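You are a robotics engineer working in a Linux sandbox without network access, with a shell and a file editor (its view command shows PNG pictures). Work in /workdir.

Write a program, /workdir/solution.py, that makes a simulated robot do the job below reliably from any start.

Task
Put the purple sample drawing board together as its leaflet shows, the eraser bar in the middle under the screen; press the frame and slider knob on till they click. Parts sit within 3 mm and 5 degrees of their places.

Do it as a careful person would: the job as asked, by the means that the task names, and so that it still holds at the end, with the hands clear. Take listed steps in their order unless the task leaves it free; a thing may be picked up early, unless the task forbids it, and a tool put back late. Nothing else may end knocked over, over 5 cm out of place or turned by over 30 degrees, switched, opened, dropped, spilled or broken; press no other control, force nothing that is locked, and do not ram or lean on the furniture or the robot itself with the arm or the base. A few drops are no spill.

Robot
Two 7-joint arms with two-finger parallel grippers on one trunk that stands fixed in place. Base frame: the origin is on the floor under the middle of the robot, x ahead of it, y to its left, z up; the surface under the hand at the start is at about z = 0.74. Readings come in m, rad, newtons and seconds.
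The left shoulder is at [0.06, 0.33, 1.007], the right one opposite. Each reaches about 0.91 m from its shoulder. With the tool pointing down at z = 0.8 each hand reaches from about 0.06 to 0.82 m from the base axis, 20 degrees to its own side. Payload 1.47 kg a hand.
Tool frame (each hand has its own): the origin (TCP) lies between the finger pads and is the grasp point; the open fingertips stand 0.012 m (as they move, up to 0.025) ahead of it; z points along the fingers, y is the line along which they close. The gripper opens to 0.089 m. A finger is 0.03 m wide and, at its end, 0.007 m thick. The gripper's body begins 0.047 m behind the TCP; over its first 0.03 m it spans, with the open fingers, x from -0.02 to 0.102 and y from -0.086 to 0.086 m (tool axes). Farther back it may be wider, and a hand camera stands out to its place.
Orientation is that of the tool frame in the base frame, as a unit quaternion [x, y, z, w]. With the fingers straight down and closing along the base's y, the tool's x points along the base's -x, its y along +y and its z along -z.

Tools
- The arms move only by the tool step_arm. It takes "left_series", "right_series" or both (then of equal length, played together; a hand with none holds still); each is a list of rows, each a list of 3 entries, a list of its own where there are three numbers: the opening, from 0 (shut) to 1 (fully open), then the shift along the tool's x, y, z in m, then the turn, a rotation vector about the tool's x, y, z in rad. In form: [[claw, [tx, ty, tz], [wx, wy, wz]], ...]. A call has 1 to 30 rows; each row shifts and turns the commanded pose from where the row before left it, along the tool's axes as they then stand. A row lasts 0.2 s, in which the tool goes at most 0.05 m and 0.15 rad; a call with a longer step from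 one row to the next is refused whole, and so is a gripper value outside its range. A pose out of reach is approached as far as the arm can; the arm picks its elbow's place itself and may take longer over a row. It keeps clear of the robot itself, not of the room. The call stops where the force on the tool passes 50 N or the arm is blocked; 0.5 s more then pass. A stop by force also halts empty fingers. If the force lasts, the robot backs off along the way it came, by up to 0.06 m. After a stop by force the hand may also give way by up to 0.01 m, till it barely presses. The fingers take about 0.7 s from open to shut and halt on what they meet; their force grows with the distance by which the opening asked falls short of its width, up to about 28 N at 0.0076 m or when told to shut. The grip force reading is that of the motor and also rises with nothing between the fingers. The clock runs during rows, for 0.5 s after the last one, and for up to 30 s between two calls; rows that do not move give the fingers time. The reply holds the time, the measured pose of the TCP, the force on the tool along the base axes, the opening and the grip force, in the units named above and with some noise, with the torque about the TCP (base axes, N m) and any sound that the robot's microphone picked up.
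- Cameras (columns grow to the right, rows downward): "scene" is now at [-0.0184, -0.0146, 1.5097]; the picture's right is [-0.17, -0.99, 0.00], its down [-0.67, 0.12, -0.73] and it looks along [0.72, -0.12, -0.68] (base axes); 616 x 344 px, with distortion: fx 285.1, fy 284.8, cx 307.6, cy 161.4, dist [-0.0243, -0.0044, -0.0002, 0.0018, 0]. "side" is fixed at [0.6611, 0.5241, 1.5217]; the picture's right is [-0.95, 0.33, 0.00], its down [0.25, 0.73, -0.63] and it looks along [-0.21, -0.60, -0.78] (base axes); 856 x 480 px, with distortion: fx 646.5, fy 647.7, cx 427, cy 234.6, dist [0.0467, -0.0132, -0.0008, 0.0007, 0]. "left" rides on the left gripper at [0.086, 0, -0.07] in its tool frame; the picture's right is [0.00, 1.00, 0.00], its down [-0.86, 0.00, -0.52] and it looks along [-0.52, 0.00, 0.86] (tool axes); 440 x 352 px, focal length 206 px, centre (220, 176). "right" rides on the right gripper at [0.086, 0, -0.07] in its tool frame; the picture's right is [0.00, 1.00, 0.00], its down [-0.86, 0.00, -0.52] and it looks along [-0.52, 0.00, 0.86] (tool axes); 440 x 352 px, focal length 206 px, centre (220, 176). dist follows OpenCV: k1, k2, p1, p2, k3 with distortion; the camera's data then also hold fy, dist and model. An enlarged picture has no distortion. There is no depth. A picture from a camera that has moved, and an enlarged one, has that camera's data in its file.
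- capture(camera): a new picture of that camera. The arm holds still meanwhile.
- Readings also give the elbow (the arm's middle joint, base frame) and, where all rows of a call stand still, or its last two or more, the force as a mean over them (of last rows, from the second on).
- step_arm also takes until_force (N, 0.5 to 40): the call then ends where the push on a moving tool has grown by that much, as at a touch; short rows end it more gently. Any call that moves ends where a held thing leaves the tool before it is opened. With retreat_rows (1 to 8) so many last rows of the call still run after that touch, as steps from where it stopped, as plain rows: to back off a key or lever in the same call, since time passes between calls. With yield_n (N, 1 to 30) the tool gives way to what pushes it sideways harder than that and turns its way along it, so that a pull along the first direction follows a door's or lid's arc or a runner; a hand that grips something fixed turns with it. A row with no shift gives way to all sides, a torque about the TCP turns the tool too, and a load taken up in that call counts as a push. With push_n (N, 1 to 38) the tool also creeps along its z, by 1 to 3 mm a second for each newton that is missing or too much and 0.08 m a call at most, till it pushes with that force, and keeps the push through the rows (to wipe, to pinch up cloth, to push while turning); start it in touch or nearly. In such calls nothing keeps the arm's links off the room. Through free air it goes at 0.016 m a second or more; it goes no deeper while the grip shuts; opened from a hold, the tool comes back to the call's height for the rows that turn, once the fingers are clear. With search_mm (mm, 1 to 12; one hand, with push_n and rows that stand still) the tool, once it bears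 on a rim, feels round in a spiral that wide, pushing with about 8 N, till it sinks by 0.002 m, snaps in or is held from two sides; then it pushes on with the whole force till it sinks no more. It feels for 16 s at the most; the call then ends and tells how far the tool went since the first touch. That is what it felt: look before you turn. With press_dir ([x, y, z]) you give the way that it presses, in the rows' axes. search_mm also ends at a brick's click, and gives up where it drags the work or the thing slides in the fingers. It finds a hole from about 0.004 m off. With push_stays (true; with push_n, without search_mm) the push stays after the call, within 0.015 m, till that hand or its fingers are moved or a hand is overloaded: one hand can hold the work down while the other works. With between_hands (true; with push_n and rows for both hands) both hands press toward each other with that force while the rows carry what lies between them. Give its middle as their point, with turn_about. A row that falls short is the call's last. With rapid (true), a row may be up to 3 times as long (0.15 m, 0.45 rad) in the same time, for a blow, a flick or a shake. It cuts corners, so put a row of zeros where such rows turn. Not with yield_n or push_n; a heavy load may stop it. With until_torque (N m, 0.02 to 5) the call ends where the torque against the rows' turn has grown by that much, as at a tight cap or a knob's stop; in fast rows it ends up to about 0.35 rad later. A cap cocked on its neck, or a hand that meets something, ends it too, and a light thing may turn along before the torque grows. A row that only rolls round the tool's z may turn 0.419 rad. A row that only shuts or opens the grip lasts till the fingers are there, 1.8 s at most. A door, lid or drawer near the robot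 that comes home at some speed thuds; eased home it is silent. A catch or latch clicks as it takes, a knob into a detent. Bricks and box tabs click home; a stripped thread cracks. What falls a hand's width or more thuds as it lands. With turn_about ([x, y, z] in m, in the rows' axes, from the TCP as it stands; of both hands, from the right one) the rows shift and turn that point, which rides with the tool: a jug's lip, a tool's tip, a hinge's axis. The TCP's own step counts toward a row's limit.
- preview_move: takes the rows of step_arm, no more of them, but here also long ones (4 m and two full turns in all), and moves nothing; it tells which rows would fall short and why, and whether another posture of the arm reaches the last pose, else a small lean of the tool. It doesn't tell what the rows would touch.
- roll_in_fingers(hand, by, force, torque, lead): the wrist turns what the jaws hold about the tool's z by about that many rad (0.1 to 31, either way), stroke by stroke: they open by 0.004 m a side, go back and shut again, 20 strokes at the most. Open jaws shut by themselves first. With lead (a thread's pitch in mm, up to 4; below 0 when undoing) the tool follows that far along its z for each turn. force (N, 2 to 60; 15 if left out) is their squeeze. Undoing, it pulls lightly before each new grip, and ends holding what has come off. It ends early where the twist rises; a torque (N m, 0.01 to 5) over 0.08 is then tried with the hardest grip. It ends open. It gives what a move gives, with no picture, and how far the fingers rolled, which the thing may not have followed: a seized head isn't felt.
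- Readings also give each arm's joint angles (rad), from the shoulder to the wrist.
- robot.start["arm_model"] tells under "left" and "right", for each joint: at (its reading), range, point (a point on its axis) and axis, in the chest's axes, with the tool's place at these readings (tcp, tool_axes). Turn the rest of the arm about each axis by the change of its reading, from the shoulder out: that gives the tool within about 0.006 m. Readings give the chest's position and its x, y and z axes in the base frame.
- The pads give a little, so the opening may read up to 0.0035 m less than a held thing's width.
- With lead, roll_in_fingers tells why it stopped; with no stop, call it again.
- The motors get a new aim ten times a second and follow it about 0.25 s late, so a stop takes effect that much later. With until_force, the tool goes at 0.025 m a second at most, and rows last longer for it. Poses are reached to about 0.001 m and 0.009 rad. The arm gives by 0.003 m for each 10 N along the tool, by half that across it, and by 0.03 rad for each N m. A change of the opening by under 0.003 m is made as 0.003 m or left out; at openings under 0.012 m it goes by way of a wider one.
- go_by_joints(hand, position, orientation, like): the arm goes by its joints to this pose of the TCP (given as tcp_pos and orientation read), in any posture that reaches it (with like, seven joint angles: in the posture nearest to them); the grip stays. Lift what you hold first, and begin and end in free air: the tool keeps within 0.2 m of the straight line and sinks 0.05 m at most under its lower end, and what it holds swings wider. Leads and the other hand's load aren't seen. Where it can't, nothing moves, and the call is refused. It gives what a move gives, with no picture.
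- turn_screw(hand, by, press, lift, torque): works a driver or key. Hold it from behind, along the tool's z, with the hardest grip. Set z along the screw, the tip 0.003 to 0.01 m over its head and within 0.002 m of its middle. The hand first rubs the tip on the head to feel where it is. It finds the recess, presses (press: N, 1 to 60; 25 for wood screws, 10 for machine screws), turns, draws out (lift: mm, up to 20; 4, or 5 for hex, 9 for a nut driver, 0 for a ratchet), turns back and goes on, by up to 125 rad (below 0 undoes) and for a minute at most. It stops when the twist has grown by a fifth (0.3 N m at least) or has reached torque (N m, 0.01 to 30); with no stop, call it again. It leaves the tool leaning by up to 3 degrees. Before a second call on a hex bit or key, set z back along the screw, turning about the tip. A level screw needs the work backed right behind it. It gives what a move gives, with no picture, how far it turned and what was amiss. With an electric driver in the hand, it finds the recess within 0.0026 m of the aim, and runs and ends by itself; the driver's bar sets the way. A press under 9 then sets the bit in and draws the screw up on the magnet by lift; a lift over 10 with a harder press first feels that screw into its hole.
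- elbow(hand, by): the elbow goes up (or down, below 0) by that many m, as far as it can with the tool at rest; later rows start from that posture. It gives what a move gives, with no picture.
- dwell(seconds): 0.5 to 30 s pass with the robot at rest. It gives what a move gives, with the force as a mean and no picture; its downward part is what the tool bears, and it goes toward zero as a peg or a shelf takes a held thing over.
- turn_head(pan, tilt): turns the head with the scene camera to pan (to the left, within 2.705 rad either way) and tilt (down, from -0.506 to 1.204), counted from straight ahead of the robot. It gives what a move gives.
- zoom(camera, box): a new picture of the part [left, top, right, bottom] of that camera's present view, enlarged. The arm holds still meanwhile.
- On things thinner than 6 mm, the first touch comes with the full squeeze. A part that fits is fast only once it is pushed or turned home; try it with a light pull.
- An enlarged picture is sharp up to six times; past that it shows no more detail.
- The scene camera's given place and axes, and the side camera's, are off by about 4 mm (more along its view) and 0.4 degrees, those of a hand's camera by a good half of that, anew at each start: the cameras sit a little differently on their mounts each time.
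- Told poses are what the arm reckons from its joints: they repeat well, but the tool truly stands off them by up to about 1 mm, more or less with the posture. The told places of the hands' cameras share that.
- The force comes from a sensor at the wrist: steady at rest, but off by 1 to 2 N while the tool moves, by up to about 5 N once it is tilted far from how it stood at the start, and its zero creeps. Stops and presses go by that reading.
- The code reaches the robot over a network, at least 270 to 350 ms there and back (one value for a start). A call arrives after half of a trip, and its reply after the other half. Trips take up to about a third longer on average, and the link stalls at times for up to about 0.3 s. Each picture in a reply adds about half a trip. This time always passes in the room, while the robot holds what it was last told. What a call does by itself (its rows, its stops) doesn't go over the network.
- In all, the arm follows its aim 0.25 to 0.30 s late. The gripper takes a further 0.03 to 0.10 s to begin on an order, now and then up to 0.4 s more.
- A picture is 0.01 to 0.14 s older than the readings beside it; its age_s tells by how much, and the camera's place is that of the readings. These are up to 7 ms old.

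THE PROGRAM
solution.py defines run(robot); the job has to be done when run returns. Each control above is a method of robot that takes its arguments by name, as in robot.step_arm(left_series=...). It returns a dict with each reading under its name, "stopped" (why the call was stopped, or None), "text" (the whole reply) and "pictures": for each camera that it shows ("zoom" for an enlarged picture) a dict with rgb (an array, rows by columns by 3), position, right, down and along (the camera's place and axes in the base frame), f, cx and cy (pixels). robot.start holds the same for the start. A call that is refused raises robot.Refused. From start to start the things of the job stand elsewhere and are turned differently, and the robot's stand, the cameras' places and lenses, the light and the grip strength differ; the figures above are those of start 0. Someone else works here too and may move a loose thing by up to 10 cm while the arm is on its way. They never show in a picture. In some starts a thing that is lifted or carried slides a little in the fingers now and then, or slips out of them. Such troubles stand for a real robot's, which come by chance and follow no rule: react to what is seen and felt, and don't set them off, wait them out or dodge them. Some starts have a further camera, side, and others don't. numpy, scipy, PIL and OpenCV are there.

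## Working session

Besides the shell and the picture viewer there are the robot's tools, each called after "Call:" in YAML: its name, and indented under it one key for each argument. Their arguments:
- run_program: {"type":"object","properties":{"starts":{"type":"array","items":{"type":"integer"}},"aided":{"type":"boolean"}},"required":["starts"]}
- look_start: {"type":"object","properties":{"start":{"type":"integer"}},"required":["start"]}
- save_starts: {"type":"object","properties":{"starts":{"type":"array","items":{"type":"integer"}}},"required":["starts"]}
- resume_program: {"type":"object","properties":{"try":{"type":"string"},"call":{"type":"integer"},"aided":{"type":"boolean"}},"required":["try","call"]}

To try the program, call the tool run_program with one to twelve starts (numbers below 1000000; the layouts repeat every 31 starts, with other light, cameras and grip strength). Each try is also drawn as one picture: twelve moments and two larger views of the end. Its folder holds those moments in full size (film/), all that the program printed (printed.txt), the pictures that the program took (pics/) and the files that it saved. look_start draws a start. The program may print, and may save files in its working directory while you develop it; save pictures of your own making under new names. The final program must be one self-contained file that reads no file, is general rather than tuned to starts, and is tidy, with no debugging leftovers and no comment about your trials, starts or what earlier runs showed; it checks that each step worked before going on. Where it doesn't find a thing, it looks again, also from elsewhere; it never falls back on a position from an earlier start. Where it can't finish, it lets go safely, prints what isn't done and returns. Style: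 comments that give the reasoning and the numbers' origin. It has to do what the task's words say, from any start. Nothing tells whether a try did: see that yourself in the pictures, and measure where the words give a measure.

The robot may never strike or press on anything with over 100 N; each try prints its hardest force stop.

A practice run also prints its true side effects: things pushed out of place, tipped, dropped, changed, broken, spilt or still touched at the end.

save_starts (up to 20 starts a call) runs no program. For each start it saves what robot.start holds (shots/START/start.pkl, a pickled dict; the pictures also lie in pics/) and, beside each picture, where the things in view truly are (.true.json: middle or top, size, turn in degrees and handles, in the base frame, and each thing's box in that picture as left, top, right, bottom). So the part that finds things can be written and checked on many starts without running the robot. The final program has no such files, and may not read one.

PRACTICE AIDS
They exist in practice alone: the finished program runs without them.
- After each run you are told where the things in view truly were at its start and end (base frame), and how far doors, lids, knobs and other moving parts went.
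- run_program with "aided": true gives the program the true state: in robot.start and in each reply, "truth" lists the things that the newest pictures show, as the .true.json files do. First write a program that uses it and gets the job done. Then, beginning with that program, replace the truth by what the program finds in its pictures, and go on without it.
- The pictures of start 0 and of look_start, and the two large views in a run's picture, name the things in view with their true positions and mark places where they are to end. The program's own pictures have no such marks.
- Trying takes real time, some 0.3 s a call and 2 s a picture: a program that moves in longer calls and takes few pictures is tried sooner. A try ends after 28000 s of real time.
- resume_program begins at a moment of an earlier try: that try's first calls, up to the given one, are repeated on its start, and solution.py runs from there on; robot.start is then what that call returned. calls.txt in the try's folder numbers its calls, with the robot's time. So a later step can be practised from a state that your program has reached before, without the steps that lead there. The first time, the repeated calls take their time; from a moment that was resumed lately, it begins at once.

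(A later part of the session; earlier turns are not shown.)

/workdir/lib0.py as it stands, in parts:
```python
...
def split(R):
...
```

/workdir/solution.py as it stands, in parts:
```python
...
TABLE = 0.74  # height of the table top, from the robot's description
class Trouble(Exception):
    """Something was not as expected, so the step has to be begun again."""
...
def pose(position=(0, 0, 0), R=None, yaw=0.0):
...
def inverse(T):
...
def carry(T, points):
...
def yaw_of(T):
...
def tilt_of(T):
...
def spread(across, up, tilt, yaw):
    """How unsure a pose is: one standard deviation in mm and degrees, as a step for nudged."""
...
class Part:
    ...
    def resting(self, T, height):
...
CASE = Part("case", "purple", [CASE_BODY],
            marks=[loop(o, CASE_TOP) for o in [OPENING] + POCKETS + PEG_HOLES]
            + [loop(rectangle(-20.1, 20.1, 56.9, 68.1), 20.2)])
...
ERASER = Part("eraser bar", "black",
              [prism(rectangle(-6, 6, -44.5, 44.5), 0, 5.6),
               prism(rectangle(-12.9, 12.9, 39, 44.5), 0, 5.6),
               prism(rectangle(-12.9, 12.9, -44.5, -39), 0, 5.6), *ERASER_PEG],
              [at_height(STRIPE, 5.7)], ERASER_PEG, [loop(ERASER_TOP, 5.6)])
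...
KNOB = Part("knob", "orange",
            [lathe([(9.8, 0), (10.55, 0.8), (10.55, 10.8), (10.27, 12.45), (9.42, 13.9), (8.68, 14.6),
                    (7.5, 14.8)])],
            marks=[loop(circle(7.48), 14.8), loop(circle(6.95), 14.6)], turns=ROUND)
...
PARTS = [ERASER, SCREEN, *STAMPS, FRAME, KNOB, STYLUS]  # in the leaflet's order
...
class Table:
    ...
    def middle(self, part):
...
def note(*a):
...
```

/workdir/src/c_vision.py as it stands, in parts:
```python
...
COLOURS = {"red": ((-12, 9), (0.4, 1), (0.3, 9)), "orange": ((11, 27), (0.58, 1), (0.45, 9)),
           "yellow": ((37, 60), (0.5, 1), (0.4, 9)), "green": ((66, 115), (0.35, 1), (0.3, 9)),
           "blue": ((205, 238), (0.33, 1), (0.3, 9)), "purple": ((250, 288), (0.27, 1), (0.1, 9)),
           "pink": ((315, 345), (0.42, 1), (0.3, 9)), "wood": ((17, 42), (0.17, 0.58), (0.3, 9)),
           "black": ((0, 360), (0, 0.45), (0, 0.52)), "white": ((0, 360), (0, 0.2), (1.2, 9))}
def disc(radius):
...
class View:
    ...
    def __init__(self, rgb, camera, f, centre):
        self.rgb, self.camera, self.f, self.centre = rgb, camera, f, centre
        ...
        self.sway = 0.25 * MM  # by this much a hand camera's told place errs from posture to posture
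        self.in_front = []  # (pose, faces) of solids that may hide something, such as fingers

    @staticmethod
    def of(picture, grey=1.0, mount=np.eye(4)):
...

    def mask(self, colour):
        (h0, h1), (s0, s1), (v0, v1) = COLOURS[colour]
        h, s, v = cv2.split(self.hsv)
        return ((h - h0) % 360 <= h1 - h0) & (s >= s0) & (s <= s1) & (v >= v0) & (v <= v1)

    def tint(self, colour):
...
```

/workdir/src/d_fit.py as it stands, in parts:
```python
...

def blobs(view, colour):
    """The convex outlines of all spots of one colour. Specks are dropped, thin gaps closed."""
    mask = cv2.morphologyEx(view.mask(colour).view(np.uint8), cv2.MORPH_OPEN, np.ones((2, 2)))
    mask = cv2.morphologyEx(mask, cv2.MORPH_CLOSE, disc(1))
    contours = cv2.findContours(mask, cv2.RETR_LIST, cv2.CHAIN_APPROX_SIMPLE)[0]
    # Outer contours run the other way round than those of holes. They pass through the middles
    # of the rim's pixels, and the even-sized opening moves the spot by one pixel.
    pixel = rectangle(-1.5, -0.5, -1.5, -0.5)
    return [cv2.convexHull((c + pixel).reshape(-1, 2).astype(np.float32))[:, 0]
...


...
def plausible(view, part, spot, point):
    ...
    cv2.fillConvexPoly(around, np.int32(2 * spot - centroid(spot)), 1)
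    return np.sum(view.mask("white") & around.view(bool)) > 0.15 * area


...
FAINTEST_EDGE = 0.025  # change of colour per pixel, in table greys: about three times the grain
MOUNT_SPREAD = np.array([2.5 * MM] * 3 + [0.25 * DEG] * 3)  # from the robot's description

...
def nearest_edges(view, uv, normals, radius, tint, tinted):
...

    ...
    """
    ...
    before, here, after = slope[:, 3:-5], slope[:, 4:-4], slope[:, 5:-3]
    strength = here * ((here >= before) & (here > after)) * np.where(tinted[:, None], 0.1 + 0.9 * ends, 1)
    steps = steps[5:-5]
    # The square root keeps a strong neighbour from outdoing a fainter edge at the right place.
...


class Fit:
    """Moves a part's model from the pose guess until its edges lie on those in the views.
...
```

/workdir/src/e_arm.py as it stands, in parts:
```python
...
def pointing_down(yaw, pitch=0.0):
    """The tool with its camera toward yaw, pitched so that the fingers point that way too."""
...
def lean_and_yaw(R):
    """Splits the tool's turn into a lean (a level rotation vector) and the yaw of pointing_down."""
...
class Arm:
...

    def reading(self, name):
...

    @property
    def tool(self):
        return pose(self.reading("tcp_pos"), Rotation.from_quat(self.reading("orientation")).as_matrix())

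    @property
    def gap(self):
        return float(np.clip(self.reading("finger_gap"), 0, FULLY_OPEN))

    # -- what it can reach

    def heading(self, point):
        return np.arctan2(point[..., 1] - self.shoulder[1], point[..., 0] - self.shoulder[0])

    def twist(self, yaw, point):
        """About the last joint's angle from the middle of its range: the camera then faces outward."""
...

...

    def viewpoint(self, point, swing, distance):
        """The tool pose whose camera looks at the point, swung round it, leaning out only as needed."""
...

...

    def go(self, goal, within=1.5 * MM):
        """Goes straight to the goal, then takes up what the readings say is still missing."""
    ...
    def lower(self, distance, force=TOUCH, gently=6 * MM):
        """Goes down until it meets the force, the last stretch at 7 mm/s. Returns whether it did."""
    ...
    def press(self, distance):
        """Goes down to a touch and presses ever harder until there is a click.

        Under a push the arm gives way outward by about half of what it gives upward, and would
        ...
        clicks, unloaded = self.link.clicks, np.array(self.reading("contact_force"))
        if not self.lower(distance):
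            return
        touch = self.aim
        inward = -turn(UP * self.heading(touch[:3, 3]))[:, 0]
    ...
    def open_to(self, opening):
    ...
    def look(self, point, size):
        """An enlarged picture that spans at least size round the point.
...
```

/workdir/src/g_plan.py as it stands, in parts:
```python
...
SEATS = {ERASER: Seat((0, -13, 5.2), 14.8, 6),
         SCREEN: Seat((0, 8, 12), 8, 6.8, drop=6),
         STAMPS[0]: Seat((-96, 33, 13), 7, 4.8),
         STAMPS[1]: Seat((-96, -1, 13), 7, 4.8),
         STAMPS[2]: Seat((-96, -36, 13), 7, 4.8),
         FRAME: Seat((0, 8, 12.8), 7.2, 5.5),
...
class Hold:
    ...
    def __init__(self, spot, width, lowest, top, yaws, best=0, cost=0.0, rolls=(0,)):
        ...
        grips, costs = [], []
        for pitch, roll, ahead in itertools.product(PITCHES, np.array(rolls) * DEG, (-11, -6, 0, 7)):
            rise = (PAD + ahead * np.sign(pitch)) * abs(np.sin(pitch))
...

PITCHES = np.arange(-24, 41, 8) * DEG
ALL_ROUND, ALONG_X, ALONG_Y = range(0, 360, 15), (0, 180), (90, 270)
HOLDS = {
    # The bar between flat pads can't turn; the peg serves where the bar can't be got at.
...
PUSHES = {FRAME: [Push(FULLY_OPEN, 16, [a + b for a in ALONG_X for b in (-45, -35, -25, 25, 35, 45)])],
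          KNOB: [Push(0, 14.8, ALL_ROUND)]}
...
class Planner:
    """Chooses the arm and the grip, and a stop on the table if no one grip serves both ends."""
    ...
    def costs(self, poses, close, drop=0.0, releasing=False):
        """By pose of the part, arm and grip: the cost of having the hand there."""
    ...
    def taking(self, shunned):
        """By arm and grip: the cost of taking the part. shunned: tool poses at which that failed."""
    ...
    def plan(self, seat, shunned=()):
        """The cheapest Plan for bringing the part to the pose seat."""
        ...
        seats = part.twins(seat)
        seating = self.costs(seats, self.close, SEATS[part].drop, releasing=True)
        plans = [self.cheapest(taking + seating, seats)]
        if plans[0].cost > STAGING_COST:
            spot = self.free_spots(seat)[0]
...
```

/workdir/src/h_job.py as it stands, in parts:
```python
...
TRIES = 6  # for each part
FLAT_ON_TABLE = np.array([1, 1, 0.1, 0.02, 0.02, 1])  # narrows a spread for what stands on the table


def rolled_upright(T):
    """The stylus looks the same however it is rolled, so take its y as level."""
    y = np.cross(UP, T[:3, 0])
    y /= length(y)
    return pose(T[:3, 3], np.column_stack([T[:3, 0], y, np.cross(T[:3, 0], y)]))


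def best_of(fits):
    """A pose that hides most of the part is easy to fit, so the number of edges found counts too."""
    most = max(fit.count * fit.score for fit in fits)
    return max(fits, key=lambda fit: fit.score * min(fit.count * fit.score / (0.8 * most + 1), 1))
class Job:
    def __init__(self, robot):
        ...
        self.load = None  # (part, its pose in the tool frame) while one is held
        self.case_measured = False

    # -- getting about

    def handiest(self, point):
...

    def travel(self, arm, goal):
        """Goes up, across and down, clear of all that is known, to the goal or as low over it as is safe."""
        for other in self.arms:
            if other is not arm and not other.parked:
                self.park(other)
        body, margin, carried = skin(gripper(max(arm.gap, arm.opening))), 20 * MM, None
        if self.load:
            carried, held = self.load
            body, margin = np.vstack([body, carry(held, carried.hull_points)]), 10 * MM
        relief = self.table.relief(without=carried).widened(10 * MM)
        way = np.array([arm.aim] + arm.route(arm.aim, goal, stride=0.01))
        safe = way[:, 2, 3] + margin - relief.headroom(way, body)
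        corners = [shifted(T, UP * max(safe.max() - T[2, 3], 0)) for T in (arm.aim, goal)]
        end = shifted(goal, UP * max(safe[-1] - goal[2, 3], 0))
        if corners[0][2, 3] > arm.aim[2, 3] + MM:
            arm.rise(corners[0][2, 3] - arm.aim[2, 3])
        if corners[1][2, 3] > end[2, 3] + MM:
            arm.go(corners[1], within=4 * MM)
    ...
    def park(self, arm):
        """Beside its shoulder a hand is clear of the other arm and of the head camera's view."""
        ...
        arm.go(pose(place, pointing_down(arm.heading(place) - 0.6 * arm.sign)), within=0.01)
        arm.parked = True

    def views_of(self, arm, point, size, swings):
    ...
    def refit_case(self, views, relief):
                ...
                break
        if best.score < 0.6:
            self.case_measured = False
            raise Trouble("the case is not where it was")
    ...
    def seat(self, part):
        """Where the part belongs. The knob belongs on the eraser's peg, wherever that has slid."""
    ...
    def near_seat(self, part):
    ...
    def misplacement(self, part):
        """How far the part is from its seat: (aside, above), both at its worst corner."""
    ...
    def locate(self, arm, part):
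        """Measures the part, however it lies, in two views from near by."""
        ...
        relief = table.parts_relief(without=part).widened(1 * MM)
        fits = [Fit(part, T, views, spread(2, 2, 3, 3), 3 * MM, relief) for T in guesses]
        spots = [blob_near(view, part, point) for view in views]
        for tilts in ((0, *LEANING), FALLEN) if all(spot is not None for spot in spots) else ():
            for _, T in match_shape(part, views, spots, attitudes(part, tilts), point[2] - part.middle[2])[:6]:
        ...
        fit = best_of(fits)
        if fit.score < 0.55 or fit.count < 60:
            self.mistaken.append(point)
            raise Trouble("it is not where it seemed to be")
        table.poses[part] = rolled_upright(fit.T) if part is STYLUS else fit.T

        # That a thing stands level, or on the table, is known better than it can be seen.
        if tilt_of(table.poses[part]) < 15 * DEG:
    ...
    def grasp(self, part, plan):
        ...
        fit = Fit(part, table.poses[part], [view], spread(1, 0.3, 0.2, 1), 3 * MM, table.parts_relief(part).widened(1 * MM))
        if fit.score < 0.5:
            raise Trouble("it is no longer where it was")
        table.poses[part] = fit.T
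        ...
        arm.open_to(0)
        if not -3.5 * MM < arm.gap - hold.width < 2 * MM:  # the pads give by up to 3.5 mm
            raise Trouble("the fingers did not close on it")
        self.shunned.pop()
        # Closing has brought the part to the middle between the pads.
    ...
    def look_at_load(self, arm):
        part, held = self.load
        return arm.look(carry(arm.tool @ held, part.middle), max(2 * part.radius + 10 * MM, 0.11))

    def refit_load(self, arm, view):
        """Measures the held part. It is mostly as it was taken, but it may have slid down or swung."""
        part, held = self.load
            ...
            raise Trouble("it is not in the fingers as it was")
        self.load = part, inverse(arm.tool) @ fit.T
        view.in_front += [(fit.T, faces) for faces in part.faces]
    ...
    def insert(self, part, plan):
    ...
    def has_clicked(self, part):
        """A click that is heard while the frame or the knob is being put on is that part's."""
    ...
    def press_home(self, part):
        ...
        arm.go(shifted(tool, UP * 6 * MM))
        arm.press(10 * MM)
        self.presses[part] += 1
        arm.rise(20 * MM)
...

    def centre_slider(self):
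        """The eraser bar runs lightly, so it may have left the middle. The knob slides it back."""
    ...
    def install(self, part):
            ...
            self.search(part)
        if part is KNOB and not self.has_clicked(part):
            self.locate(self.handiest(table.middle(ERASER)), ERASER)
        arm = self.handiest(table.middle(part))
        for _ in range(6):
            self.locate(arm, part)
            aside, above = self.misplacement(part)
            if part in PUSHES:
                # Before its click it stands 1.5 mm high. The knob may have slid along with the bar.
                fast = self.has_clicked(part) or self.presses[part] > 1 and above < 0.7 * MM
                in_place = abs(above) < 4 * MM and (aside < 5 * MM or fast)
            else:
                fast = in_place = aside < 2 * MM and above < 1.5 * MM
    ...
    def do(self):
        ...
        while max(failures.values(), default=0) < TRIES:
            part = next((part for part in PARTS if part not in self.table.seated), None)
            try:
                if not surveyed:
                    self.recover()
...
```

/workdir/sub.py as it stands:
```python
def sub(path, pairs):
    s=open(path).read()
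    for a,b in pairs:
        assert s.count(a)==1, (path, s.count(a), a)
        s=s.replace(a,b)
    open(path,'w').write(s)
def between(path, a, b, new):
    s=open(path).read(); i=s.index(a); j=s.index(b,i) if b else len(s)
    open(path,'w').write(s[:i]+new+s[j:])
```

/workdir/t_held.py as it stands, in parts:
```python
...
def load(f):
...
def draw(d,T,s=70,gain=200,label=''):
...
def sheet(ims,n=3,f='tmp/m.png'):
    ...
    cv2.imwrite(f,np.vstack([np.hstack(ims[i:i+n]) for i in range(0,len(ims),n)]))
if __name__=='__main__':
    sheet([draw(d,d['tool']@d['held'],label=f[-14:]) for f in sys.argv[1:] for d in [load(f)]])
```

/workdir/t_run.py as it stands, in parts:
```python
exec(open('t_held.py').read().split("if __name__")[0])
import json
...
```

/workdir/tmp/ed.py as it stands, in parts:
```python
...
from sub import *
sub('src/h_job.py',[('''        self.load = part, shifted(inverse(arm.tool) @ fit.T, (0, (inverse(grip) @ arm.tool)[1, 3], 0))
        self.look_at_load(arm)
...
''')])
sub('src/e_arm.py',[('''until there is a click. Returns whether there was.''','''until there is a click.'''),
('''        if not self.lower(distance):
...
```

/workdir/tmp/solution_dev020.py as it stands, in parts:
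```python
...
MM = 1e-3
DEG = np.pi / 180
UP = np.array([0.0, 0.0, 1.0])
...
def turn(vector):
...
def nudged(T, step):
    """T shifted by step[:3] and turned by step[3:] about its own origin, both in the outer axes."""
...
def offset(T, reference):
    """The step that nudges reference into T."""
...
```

View /workdir/tmp/m.png

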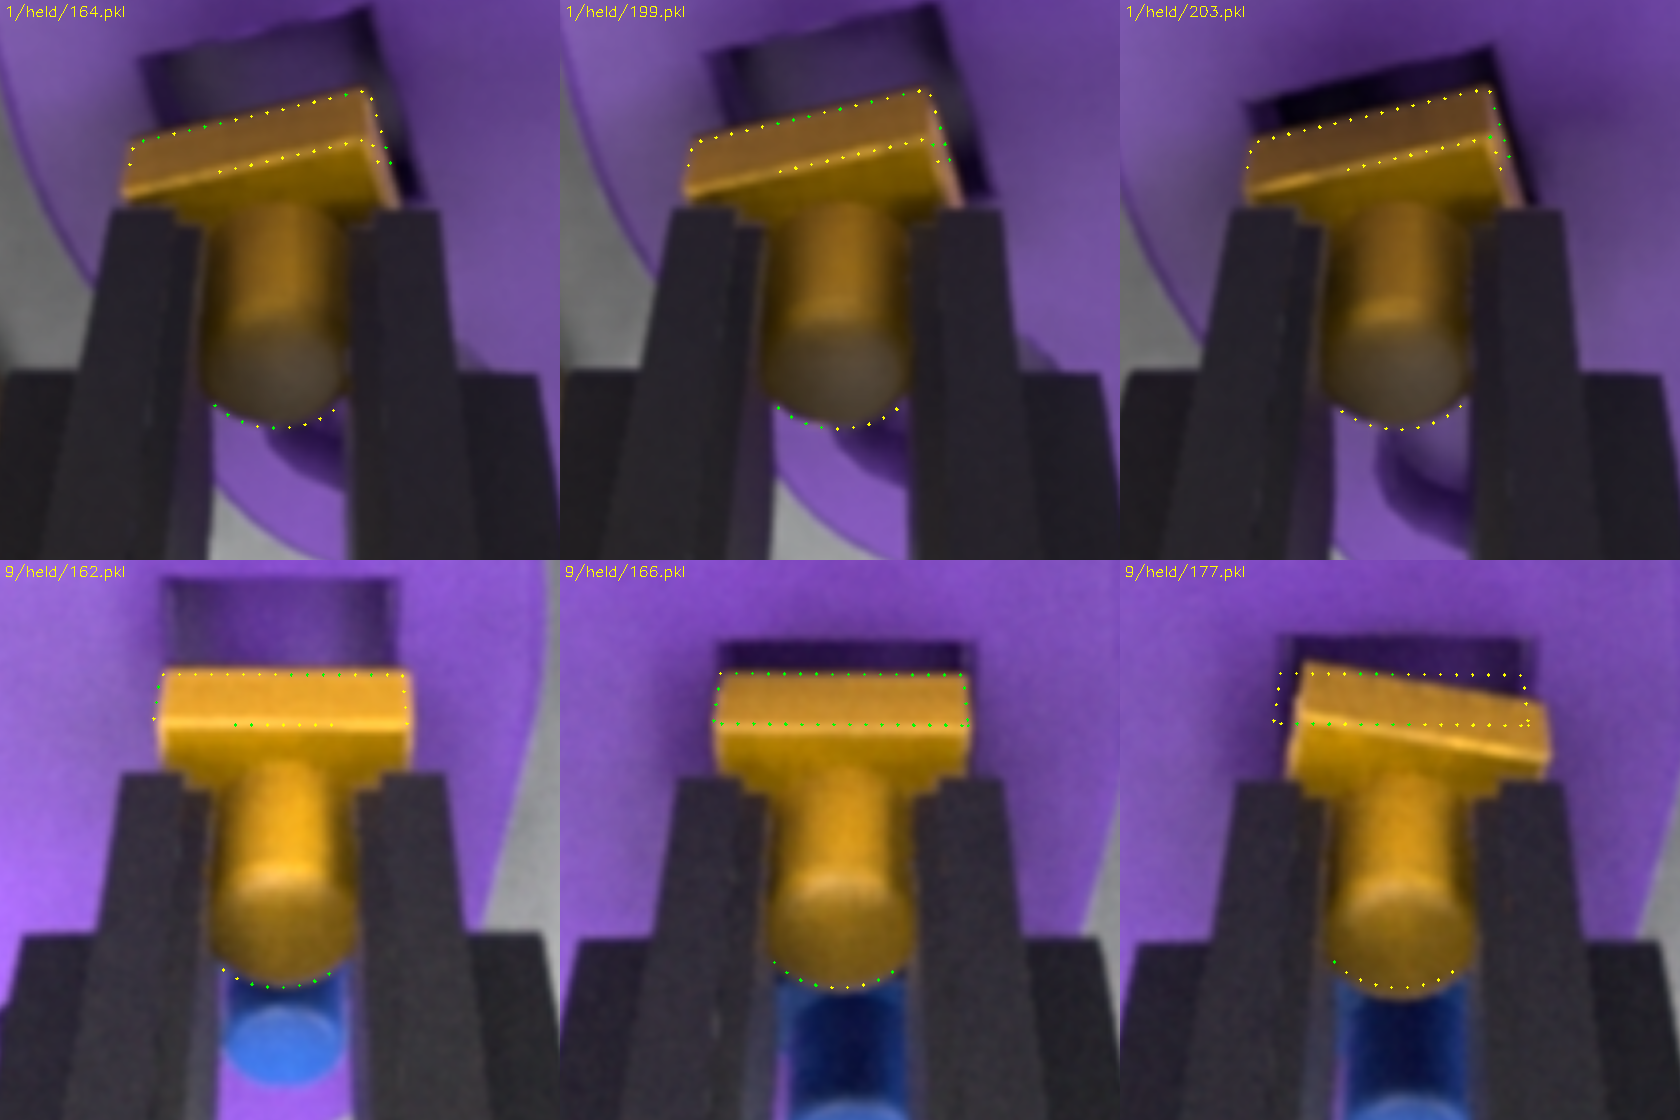

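```bash
cd /workdir && cat > tmp/e.py <<'E'
import sys; sys.path.insert(0,'.')
from sub import *
sub('src/c_vision.py',[
('''        self.in_front = []  # (pose, faces) of solids that may hide something, such as fingers
''','''        self.in_front = []  # (pose, faces) of solids that may hide something, such as fingers
        self.untinted = 0.1  # the worth of an outline at which the part's colour does not end
'''),
('''    def mask(self, colour):
        (h0, h1), (s0, s1), (v0, v1) = COLOURS[colour]
        h, s, v = cv2.split(self.hsv)
        return ((h - h0) % 360 <= h1 - h0) & (s >= s0) & (s <= s1) & (v >= v0) & (v <= v1)
''','''    def mask(self, colour, light=1.0):
        (h0, h1), (s0, s1), (v0, v1) = COLOURS[colour]
        h, s, v = cv2.split(self.hsv)
        return ((h - h0) % 360 <= h1 - h0) & (s >= s0) & (s <= s1) & (v >= v0 * light) & (v <= v1)
''')])
sub('src/d_fit.py',[
('''def blobs(view, colour):
    """The convex outlines of all spots of one colour. Specks are dropped, thin gaps closed."""
    mask = cv2.morphologyEx(view.mask(colour).view(np.uint8), cv2.MORPH_OPEN, np.ones((2, 2)))
    mask = cv2.morphologyEx(mask, cv2.MORPH_CLOSE, disc(1))
    contours = cv2.findContours(mask, cv2.RETR_LIST, cv2.CHAIN_APPROX_SIMPLE)[0]
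''','''def blobs(view, colour):
    """The convex outlines of all spots of one colour. Specks are dropped, thin gaps closed."""
    contours = []
    for light in (1, 0.9, 0.8) if colour == "white" else (1,):  # an arm's shadow takes up to a fifth
        mask = cv2.morphologyEx(view.mask(colour, light).view(np.uint8), cv2.MORPH_OPEN, np.ones((2, 2)))
        mask = cv2.morphologyEx(mask, cv2.MORPH_CLOSE, disc(1))
        contours += cv2.findContours(mask, cv2.RETR_LIST, cv2.CHAIN_APPROX_SIMPLE)[0]
'''),
('''    return np.sum(view.mask("white") & around.view(bool)) > 0.15 * area''',
 '''    return np.sum(view.mask("white", 0.92) & around.view(bool)) > 0.15 * area'''),
('''    strength = here * ((here >= before) & (here > after)) * np.where(tinted[:, None], 0.1 + 0.9 * ends, 1)
''','''    worth = np.where(tinted[:, None], np.maximum(ends, view.untinted), 1)
    strength = worth * here * ((here >= before) & (here > after))
''')])
E
python3 tmp/e.py
cat > t_load.py <<'E'
exec(open('t_held.py').read().split("if __name__")[0])
def best_of(fits):
    most = max(fit.count * fit.score for fit in fits)
    return max(fits, key=lambda fit: fit.score * min(fit.count * fit.score / (0.8 * most + 1), 1))
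def refit(d,unt):
    part,view=d['P'],d['view']; view.untinted=unt
    T,axes=d['tool']@d['held'],turn(UP*lean_and_yaw(d['tool'])[1])
    fit=None; sc=[]
    for unsure,moves in (((0.4,0.4,0.2,0.3,0.3,1),[(0,0,0)]),
                         ((0.1,0.3,1,0.2,0.5,1),itertools.product([0],(0,2,4,6,8),[0])),
                         ((0.8,0.3,1,1.6,4,1),itertools.product([0],(0,2,4,6,8),[0])),
                         ((1.5,0.8,1.5,2,6,6),itertools.product((-3,0,3),(0,4),(-10,0,10)))):
        if fit is None or fit.score<0.85:
            f=best_of([Fit(part,nudged(T,np.r_[axes@(a*MM,0,-b*MM),UP*c*DEG]),[view],np.r_[np.array(unsure[:3])*MM,np.array(unsure[3:])*DEG],(1.5 if fit is None else 2.5)*MM,axes=axes) for a,b,c in moves])
            sc.append(f.score)
            if fit is None or f.score>fit.score+0.15: fit=f
    o=offset(fit.T,T)
    return fit,sc,np.r_[axes.T@o[:3]/MM,axes.T@o[3:]/DEG]
if __name__=='__main__':
    ims=[]
    for f in sys.argv[1:]:
        d=load(f)
        a,sa,oa=refit(d,0.1); b,sb,ob=refit(d,0.45)
        if len(sb)>1 or len(sa)>1 or abs(oa-ob)[:3].max()>0.2:
            print(f[5:].replace('_start','_').replace('/held','')[:-4],d['part'][:5],np.array(sa),oa.round(1),'|',np.array(sb),ob.round(1))
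            if b.score<0.8 or abs(ob[:3]).max()>1.2: ims.append(cv2.resize(draw(d,b.T,s=70 if d['P'].radius<0.03 else 150,label=f[-22:]),(400,400)))
    sheet(ims[:20],5)
E
python3 t_load.py runs/024_start{32,36,49,53,57,59,61}/held/*.pkl
```

```text
024_36/052 erase [0.86] [-0.3 -0.7  0.1  0.  -0.   0.3] | [0.79 0.84 0.8  0.81] [-0.4 -0.7  0.1  0.  -0.1  0.3]
024_36/056 erase [0.84 0.84 0.84 0.86] [-0.2  0.7  0.1 -0.   0.  -0.3] | [0.84 0.83 0.85 0.85] [-0.2  0.7  0.1 -0.   0.  -0.3]
024_36/305 round [0.28 0.53 0.59 0.75] [-2.4 -0.  -4.1  0.4  3.1 10. ] | [0.62 0.62 0.78 0.91] [-0.4 -0.   0.1 -0.  -2.4 -0. ]
024_36/309 round [0.45 0.47 0.45 0.76] [-3.1 -0.2 -3.8  0.1  3.2 -0.3] | [0.52 0.5  0.66 0.73] [ -3.1  -0.2  -3.9  -0.1   2.5 -10.2]
024_36/414 knob [0.84 0.82 0.85 0.84] [ 0.3  0.3 -0.1 -0.   0.  -0. ] | [0.84 0.83 0.85 0.84] [ 0.3  0.3 -0.1 -0.   0.  -0. ]
024_36/418 knob [0.82 0.82 0.82 0.83] [-0.  0. -0. -0. -0.  0.] | [0.85 0.85 0.83 0.85] [-0.  0. -0.  0. -0.  0.]
024_49/039 erase [0.79 0.8  0.84 0.84] [ 0.7 -0.4 -0.1  0.   0.2 -0.2] | [0.79 0.8  0.84 0.83] [ 0.7 -0.4 -0.1  0.   0.2 -0.2]
024_49/177 squar [0.23 0.38 0.44 0.93] [  0.3   0.    0.1   0.3  -6.2 -11.5] | [0.27 0.59 0.58 0.85] [ -0.2   0.    0.7  -0.    0.8 -11.3]
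024_53/067 erase [0.46 0.66 0.82 0.96] [-0.3  0.   0.2  2.  -2.7  1.5] | [0.44 0.66 0.8  0.96] [-1.4 -0.6 -1.4 -1.  -2.2  3.7]
024_53/071 erase [0.62 0.7  0.9 ] [-1.6 -0.3 -3.2 -0.5 -2.   0.7] | [0.63 0.65 0.82 0.98] [-1.  -0.6 -2.3 -1.4 -2.   1.4]
024_53/109 scree [0.71 0.81 0.94] [ 2.3 -0.2  0.5 -0.   0.2  0.1] | [0.73 0.81 0.94] [ 2.3 -0.2  0.5 -0.   0.2  0.1]
024_53/159 trian [0.67 0.88] [-0.  -0.  -0.7 -0.  -0.  -0.1] | [0.67 0.88] [-0.  -0.  -0.7 -0.  -0.  -0.1]
024_53/205 squar [0.48 0.58 0.59 0.9 ] [-0.2  0.   0.3  0.  -0.8 12.9] | [0.52 0.64 0.67 1.  ] [-0.2 -0.   0.3 -0.  -0.6 13.1]
024_53/209 squar [0.62 0.56 0.69 0.83] [-0.1  0.   0.4  0.  -0.3 13.8] | [0.69 0.59 0.69 0.97] [-0.1  0.   0.5 -0.  -0.1 13.8]
024_53/220 squar [0.59 0.58 0.6  0.86] [ 0.1  0.   0.3  0.1 -0.4 13.6] | [0.67 0.65 0.67 1.  ] [ 0.2 -0.   0.4  0.  -0.3 13.7]
024_53/256 round [0.65 0.65 0.74 0.76] [ 0.1 -0.1 -0.   0.  -0.   0. ] | [0.82 0.91 0.97 0.97] [-0. -0. -0.  0. -0.  0.]
024_53/261 round [0.73 0.76 0.76 0.97] [-1.8  0.2 -5.1  0.   2.2  9.9] | [1.] [ 0.1  0.1 -0.  -0.   0.   0. ]
024_53/330 frame [0.84 0.85 0.84 0.84] [ 0.  -0.4  0.  -0.  -0.   0. ] | [0.84 0.84 0.84 0.84] [ 0.  -0.4  0.  -0.  -0.   0. ]
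024_53/334 frame [0.83 0.83 0.83 0.83] [ 0.   0.   0.1  0.1 -0.  -0. ] | [0.83 0.83 0.83 0.83] [ 0.   0.   0.1  0.1 -0.  -0. ]
024_53/403 knob [0.09 0.9 ] [ 0.  -0.2 -6.8  0.   0.1  0. ] | [0.08 0.9 ] [ 0.  -0.2 -6.8  0.   0.1  0. ]
024_53/460 stylu [0.68 0.95] [ 0.   0.  -1.2  0.  -0.  -0.1] | [0.7  0.95] [ 0.   0.  -1.2  0.  -0.  -0.1]
024_57/047 erase [0.84 0.82 0.88 0.89] [ 0.3  0.2 -0.   0.  -0.1  0.6] | [0.84 0.82 0.88 0.89] [ 0.3  0.2 -0.   0.  -0.1  0.6]
024_57/051 erase [0.84 0.89 0.9  0.9 ] [ 0.2 -0.1  0.   0.  -0.1 -0. ] | [0.85 0.89 0.9  0.9 ] [ 0.2 -0.1  0.   0.  -0.1 -0. ]
024_57/205 round [0.64 0.69 0.67 0.83] [ 0.1 -0.3 -0.3  0.  -2.9 10. ] | [0.88] [-0.1 -0.1 -0.   0.  -0.  -0. ]
024_57/209 round [0.57 0.62 0.66 0.79] [-1.9  0.  -4.6 -0.   2.   0.1] | [0.89] [-0.1 -0.1  0.   0.  -0.   0. ]
024_57/212 round [0.57 0.68 0.74 0.83] [-0.2 -0.  -1.9 -0.  -0.5 -0. ] | [0.93] [ 0.3  0.  -0.  -0.  -0.   0. ]
024_59/119 trian [0.74 0.62 0.76 0.84] [-0.1  0.3  0.  -0.   0.  -0.1] | [0.79 0.68 0.76 0.88] [-0.1  0.3  0.  -0.   0.  -0.2]
024_59/123 trian [0.79 0.82 0.82 0.8 ] [-0.   0.1 -0.  -0.   0.   0.1] | [0.79 0.82 0.82 0.8 ] [-0.   0.1 -0.  -0.   0.   0.1]
024_59/161 squar [0.73 0.78 0.8  0.81] [-0.4  0.2  0.1 -0.  -0.   0.2] | [1.] [-0.4  0.2  0.1 -0.  -0.   0.2]
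024_59/165 squar [0.68 0.68 0.68 0.67] [0. 0. 0. 0. 0. 0.] | [1.] [0. 0. 0. 0. 0. 0.]
024_59/230 round [0.48 0.4  0.5  0.75] [-2.5  0.2 -3.6 -0.3  2.   0. ] | [0.76 0.73 1.  ] [-1.3  0.1 -5.5 -0.5 -4.7 -0. ]
024_59/234 round [0.55 0.59 0.63 0.68] [ 0.   0.1 -0.  -0.   0.   0. ] | [0.86] [ 0.   0.1 -0.  -0.   0.   0. ]
024_59/270 frame [0.83 0.83 0.83 0.83] [-0.   0.1  0.   0.1  0.   0.1] | [0.83 0.83 0.83 0.83] [-0.   0.1  0.   0.1 -0.   0.1]
024_59/340 knob [0.82 0.84 0.83 0.87] [-0.2  0.1  0.  -0.  -0.  -0. ] | [0.82 0.84 0.84 0.87] [-0.2  0.1  0.  -0.  -0.  -0. ]
024_59/344 knob [0.83 0.86 0.85 0.88] [ 0.   0.1 -0.  -0.  -0.  -0. ] | [0.85] [ 0.   0.1 -0.  -0.  -0.  -0. ]
024_61/048 erase [0.82 0.67 0.93 0.93] [ 0.2  0.4  0.   0.1 -0.1 -0.1] | [0.82 0.67 0.93 0.88] [ 0.2  0.4  0.   0.1 -0.1 -0.1]
024_61/052 erase [0.85 0.79 0.84 0.88] [ 0.   0.1  0.   0.  -0.1 -0. ] | [0.85 0.79 0.84 0.88] [ 0.   0.1  0.   0.  -0.1 -0. ]
024_61/164 squar [0.4  0.47 0.39 0.44] [ 0.2  0.1 -0.  -0.   0.   0.2] | [0.95] [ 0.2  0.2 -0.  -0.   0.   0.2]
024_61/199 squar [0.51 0.56 0.5  0.47] [ 0.3  0.  -0.  -0.   0.   0.2] | [0.98] [ 0.2  0.  -0.  -0.   0.   0. ]
024_61/203 squar [0.36 0.4  0.36 0.61] [-3.6 -0.   0.4  0.7 -1.4 -2.6] | [0.93] [ 0.3  0.  -0.  -0.   0.  -0.1]
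024_61/240 squar [0.43 0.41 0.43 0.4 ] [ 0.3 -0.  -0.1  0.   0.   0.1] | [1.] [ 0.1 -0.1 -0.  -0.   0.  -0. ]
024_61/275 squar [0.47 0.5  0.45 0.48] [ 0.3  0.1 -0.1 -0.   0.1  0.1] | [1.] [ 0.3 -0.1 -0.1 -0.   0.1 -0.1]
024_61/279 squar [0.4  0.42 0.42 0.57] [-3.9  0.1  0.6 -0.1 -2.3  0.1] | [0.95] [ 0.1 -0.1 -0.  -0.   0.  -0.1]
024_61/314 squar [0.42 0.49 0.43 0.43] [ 0.2  0.1 -0.  -0.   0.   0.1] | [0.95] [ 0.1  0.1 -0.  -0.   0.   0.1]
024_61/347 squar [0.43 0.48 0.38 0.41] [ 0.1 -0.  -0.  -0.   0.   0. ] | [0.95] [ 0.  -0.2 -0.   0.   0.  -0.2]
```

```bash
cd /workdir && cat > tmp/x.py <<'E'
exec(open('t_load.py').read().split("if __name__=='__main__':\n    ims")[0])
ims=[]
for f in ['36/held/305','36/held/309','59/held/230','53/held/261']:
    d=load(f'runs/024_start{f}.pkl'); d['view'].untinted=0.45
    ims.append(draw(d,d['tool']@d['held'],s=55,gain=300,label=f+' guess'))
    b,sb,ob=refit(d,0.45); ims.append(draw(d,b.T,s=55,gain=300,label=f+str(ob.round(1))))
sheet([cv2.resize(i,(450,450)) for i in ims],4)
E
python3 tmp/x.py
```

```text
(no output)
```

View /workdir/tmp/m.png

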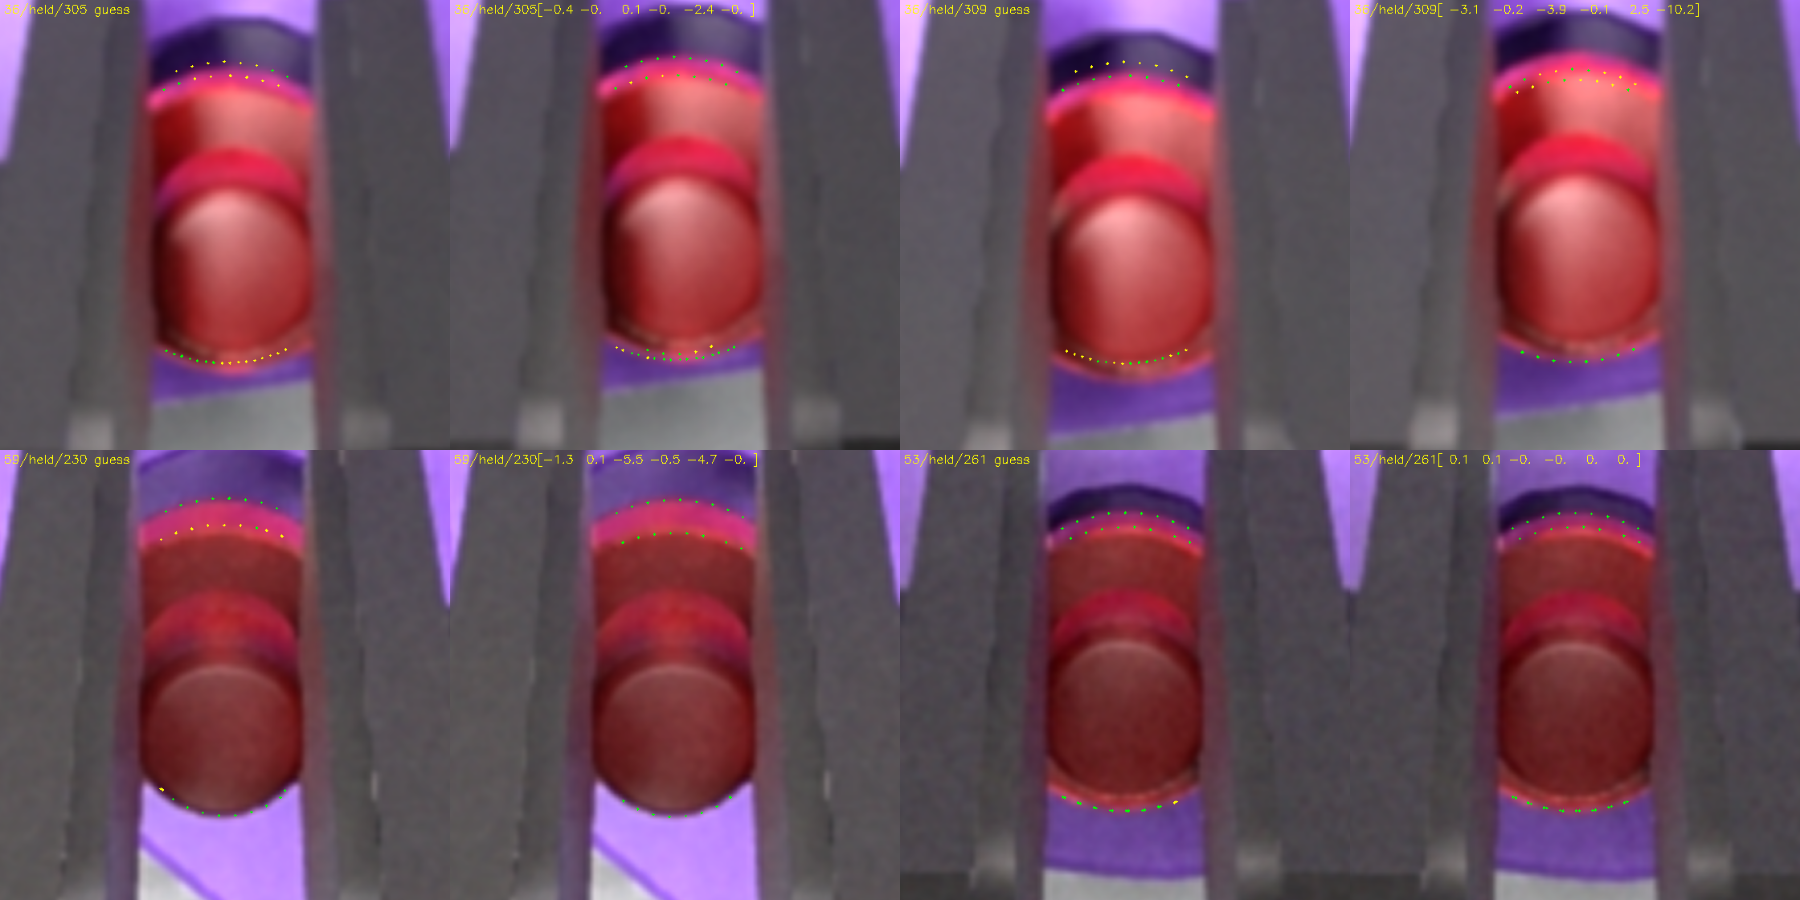

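```bash
cd /workdir && cat > tmp/e.py <<'E'
import sys; sys.path.insert(0,'.')
from sub import *
sub('src/d_fit.py',[
('MOUNT_SPREAD = np.array([2.5 * MM] * 3 + [0.25 * DEG] * 3)','MOUNT_SPREAD = np.array([2.5 * MM, 2.5 * MM, 4 * MM] + [0.25 * DEG] * 3)')])
sub('src/e_arm.py',[
('''    def viewpoint(self, point, swing, distance):''','''    @property
    def contorted(self):
        """Left to itself the arm may roll its upper arm round. In such a posture the hand truly
        stands up to 7 mm off its told pose, and the first joint soon meets its limit."""
        return abs(self.reading("joint angles")[2]) > 0.75

    def ready_for(self, goal):
        """The pose in free air from which the arm reaches straight out toward the goal."""
        heading = self.heading(goal[:3, 3])
        return pose(self.shoulder + turn(UP * heading) @ (0.5, 0, -0.06), pointing_down(heading))

    def viewpoint(self, point, swing, distance):'''),
('''    def go(self, goal, within=1.5 * MM):''','''    def swing_to(self, goal):
        """Goes through free air by the joints, into the posture with the elbow straight up."""
        point = goal[:3, 3]
        like = [-self.sign * self.heading(point), 0.2, 0, 1.9, 0, 1.1, self.sign * self.twist(yaw_of(goal), point)]
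        try:
            reply = self.link("go_by_joints", hand=self.side, position=point.tolist(), like=np.array(like).tolist(),
                              orientation=Rotation.from_matrix(goal[:3, :3]).as_quat().tolist())
        except Trouble:  # refused, so the posture has to do as it is
            return self.go(goal, within=0.01)
        self.aim, self.parked = self.tool, False
        if reply["stopped"]:
            raise Trouble(reply["stopped"])

    def go(self, goal, within=1.5 * MM):'''),
('''        """Goes down to a touch and presses ever harder until there is a click.
''','''        """Goes down to a touch and presses ever harder until there is a click, or it is too hard.
'''),
('''        if not self.lower(distance):
            return
''','''        if not self.lower(distance, gently=distance):
            raise Trouble("the fingertips met nothing to press")
''')])
sub('src/g_plan.py',[
('''        for pitch, roll, ahead in itertools.product(PITCHES, np.array(rolls) * DEG, (-11, -6, 0, 7)):''',
 '''        for pitch, roll, ahead in itertools.product([*PITCHES, *STEEP_PITCHES], np.array(rolls) * DEG, (-11, -6, 0, 7)):'''),
('''PITCHES = np.arange(-24, 41, 8) * DEG
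''','''PITCHES = np.arange(-24, 41, 8) * DEG
STEEP_PITCHES = np.array([48, 56, 62]) * DEG  # good enough only for fetching a far part nearer
'''),
('''        seating = self.costs(seats, self.close, SEATS[part].drop, releasing=True)
''','''        seating = self.costs(seats, self.close, SEATS[part].drop, releasing=True)
        seating[..., [grip[2, 0] > np.sin(PITCHES[-1] + DEG) for _, grip in self.choices]] = np.inf
''')])

between('src/h_job.py','    def travel(self, arm, goal):','        body, margin, carried =','''    def travel(self, arm, goal):
        """Brings the arm to the goal in its usual posture, with the other one out of the way."""
        for other in self.arms:
            if other is not arm and not other.parked:
                self.park(other)
        if arm.parked:
            arm.swing_to(arm.ready_for(goal))
        self.cross(arm, goal)
        if arm.contorted:
            note("contorted", arm.reading("joint angles"))
            self.cross(arm, arm.ready_for(goal))
            arm.swing_to(arm.aim)
            self.cross(arm, goal)

    def cross(self, arm, goal):
        """Goes up, across and down, clear of all that is known, to the goal or as low over it as is safe."""
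''')
sub('src/h_job.py',[
('''        arm.parked = True
''','''        if arm.contorted:  # an elbow that leans inward would hide the table from the head
            arm.swing_to(arm.aim)
        arm.parked = True
'''),
('''FLAT_ON_TABLE = np.array([1, 1, 0.1, 0.02, 0.02, 1])  # narrows a spread for what stands on the table
''','''FLAT_ON_TABLE = np.array([1, 1, 0.1, 0.02, 0.02, 1])  # narrows a spread for what stands on the table

# How a held part may have moved in the fingers. One picture tells little about depth, so the
# freer a move, the better it has to fit. Each is: that handicap, the spread in the hand's level
# axes, and the moves (ahead, down, spin) from which fits begin; all in mm and degrees.
SLIDES = [(0, down, 0) for down in (0, 2, 4, 6, 8)]
SLIPS = [(0, (0.4, 0.4, 0.2, 0.3, 0.3, 1), [(0, 0, 0)]),
         (0.06, (0.4, 0.4, 0.2, 0.3, 0.3, 1), [(-1.3, 0, 0), (1.3, 0, 0)]),
         (0.15, (0.1, 0.3, 1, 0.2, 0.5, 1), SLIDES),
         (0.15, (0.4, 0.4, 0.4, 0.3, 0.5, 5), [(0, 0, spin) for spin in (-20, -10, 10, 20)]),
         (0.25, (0.8, 0.3, 1, 1.6, 4, 1), SLIDES),
         (0.33, (1.5, 0.8, 1.5, 2, 6, 6), list(itertools.product((-3, 0, 3), (0, 4), (-10, 0, 10))))]
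'''),
('''        self.case_measured = False

    # -- getting about''','''        self.case_measured = False
        self.leniency = 0.0  # after each failure with a part, a somewhat poorer fit has to do

    # -- getting about'''),
('''        if best.score < 0.6:
''','''        if best.score < 0.66 - self.leniency / 2:
'''),
('''        fits = [Fit(part, T, views, spread(2, 2, 3, 3), 3 * MM, relief) for T in guesses]
''','''        fits = [Fit(part, T, views, spread(2, 2, 3, 3), 3 * MM, relief) for T in guesses]
        fits.append(Fit(part, guesses[0], views, spread(4, 2, 3, 4), 8 * MM, relief))
'''),
('''        if fit.score < 0.55 or fit.count < 60:
            self.mistaken.append(point)
            raise Trouble("it is not where it seemed to be")
''','''        if fit.score < 0.55 or fit.count < 60:
            self.mistaken.append(point)
            raise Trouble("it is not where it seemed to be")
        if fit.score < 0.78 - self.leniency:  # right fits score 0.85 and more, those on a wrong edge 0.7
            raise Trouble("it can't be made out clearly")
'''),
('''        if fit.score < 0.5:
            raise Trouble("it is no longer where it was")''','''        if fit.score < 0.68 - self.leniency:
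            raise Trouble("it is no longer where it was")'''),
('''        if not -3.5 * MM < arm.gap - hold.width < 2 * MM:  # the pads give by up to 3.5 mm
''','''        if not -3.5 * MM < arm.gap - hold.width < 2 * MM:  # the pads give by up to 3.5 mm
            arm.open_to(max(hold.opening, arm.gap + 5 * MM))
'''),
('''        return arm.look(carry(arm.tool @ held, part.middle), max(2 * part.radius + 10 * MM, 0.11))
''','''        view = arm.look(carry(arm.tool @ held, part.middle), max(2 * part.radius + 10 * MM, 0.11))
        view.untinted = 0.45  # so close over the case, glossy sides take on its colour
        return view
'''),
('''        arm.press(10 * MM)
''','''        arm.press(13 * MM)
'''),
('''            part = next((part for part in PARTS if part not in self.table.seated), None)
''','''            part = next((part for part in PARTS if part not in self.table.seated), None)
            self.leniency = 0.06 * failures[part]
''')])
between('src/h_job.py','''        """Measures the held part. It is mostly''','''        self.load = part, inverse(arm.tool) @ fit.T''','''        """Measures the held part. It is mostly as it was taken, but it may have slid or turned."""
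        part, held = self.load
        axes, fit, merit = turn(UP * lean_and_yaw(arm.tool)[1]), None, -1
        for handicap, unsure, moves in SLIPS:
            guesses = [nudged(arm.tool @ held, np.r_[axes @ (ahead, 0, -down) * MM, UP * spin * DEG])
                       for ahead, down, spin in moves]
            best = best_of([Fit(part, T, [view], np.repeat([MM, DEG], 3) * unsure,
                                (1.5 if handicap < 0.1 else 2.5) * MM, axes=axes) for T in guesses])
            if best.score - handicap > merit:
                fit, merit = best, best.score - handicap
            if fit.score > 0.85:
                break
        note("load", fit.score, merit)
        if fit.score < 0.6 - self.leniency:
            raise Trouble("it is not in the fingers as it was")
''')
sub('src/h_job.py',[
('''        if part is KNOB and not self.has_clicked(part):
            self.locate(self.handiest(table.middle(ERASER)), ERASER)
        arm = self.handiest(table.middle(part))
        for _ in range(6):
            self.locate(arm, part)
            aside, above = self.misplacement(part)
            if part in PUSHES:
                # Before its click it stands 1.5 mm high. The knob may have slid along with the bar.
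''','''        arm = self.handiest(table.middle(part))
        for _ in range(6):
            self.locate(arm, part)
            if part is KNOB:
                self.find_peg(arm)
            aside, above = self.misplacement(part)
            if part in PUSHES:
                # Before its click it stands 1.5 mm high.
'''),
('''    def centre_slider(self):''','''    def find_peg(self, arm):
        """The eraser bar may have slid. A knob that stands level over the slot is on its peg."""
        table = self.table
        x, y, z = (inverse(table.poses[CASE] @ SEATS[KNOB].T) @ table.poses[KNOB])[:3, 3]
        if abs(x) < 42 * MM and abs(y) < 3 * MM and abs(z) < 4 * MM and tilt_of(table.poses[KNOB]) < 10 * DEG:
            table.poses[ERASER] = self.seat(ERASER) @ pose((x, 0, 0))
        elif not self.near_seat(KNOB):  # else it hides the peg
            self.locate(self.handiest(table.middle(ERASER)), ERASER)

    def centre_slider(self):''')])
E
python3 tmp/e.py && ./build.sh dev && python3 -c "
import runpy,os; os.chdir('/tmp'); runpy.run_path('/workdir/solution.py')" && cat > tmp/x.py <<'E'
exec(open('t_held.py').read().split("if __name__")[0])
import time
class A(Arm):
    def __init__(s,side):
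        s.side=side; s.sign=1 if side=='left' else -1; s.shoulder=np.array([0.06,0.33*s.sign,1.007]); s.parked=False
arms=[A('left'),A('right')]
for part in PARTS:
    out=[]
    for yaw in (0,45,90):
        best=0
        for r in np.arange(0.74,0.92,0.01):
            t=Table(); t.poses[CASE]=pose((0.6,-0.05,TABLE),yaw=1.57); t.poses[part]=part.resting(pose((0.06+r,0.33,TABLE),yaw=yaw*DEG),TABLE)
            if np.isfinite(Planner(t,arms,part).taking([]).min()): best=r
            else: break
        out.append(round(best,2))
    t=Table(); t.poses[CASE]=pose((0.6,-0.05,TABLE),yaw=1.57); t.poses[part]=part.resting(pose((0.06+max(out),0.33,TABLE),yaw=(0,45,90)[np.argmax(out)]*DEG),TABLE)
    t0=time.time(); p=Planner(t,arms,part).plan(t.poses[CASE]@SEATS[part].T)
    print(part.name,out,round(p.cost,1),p.staged,round(time.time()-t0,1))
E
python3 tmp/x.py
```

```text
1793 solution.py
eraser bar [np.float64(0.87), np.float64(0.84), np.float64(0.84)] 10.3 True 3.6
screen [np.float64(0.86), np.float64(0.81), 0] 12.1 False 0.9
triangle stamp [np.float64(0.87), np.float64(0.87), np.float64(0.87)] 8.7 True 2.4
square stamp [np.float64(0.87), np.float64(0.87), np.float64(0.87)] 8.7 True 2.5
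round stamp [np.float64(0.87), np.float64(0.87), np.float64(0.87)] 8.7 True 4.7
frame [np.float64(0.89), np.float64(0.87), np.float64(0.86)] 10.7 True 0.6
knob [np.float64(0.87), np.float64(0.87), np.float64(0.87)] 9.2 True 5.4
stylus [np.float64(0.76), np.float64(0.74), 0] 5.5 False 0.1
```

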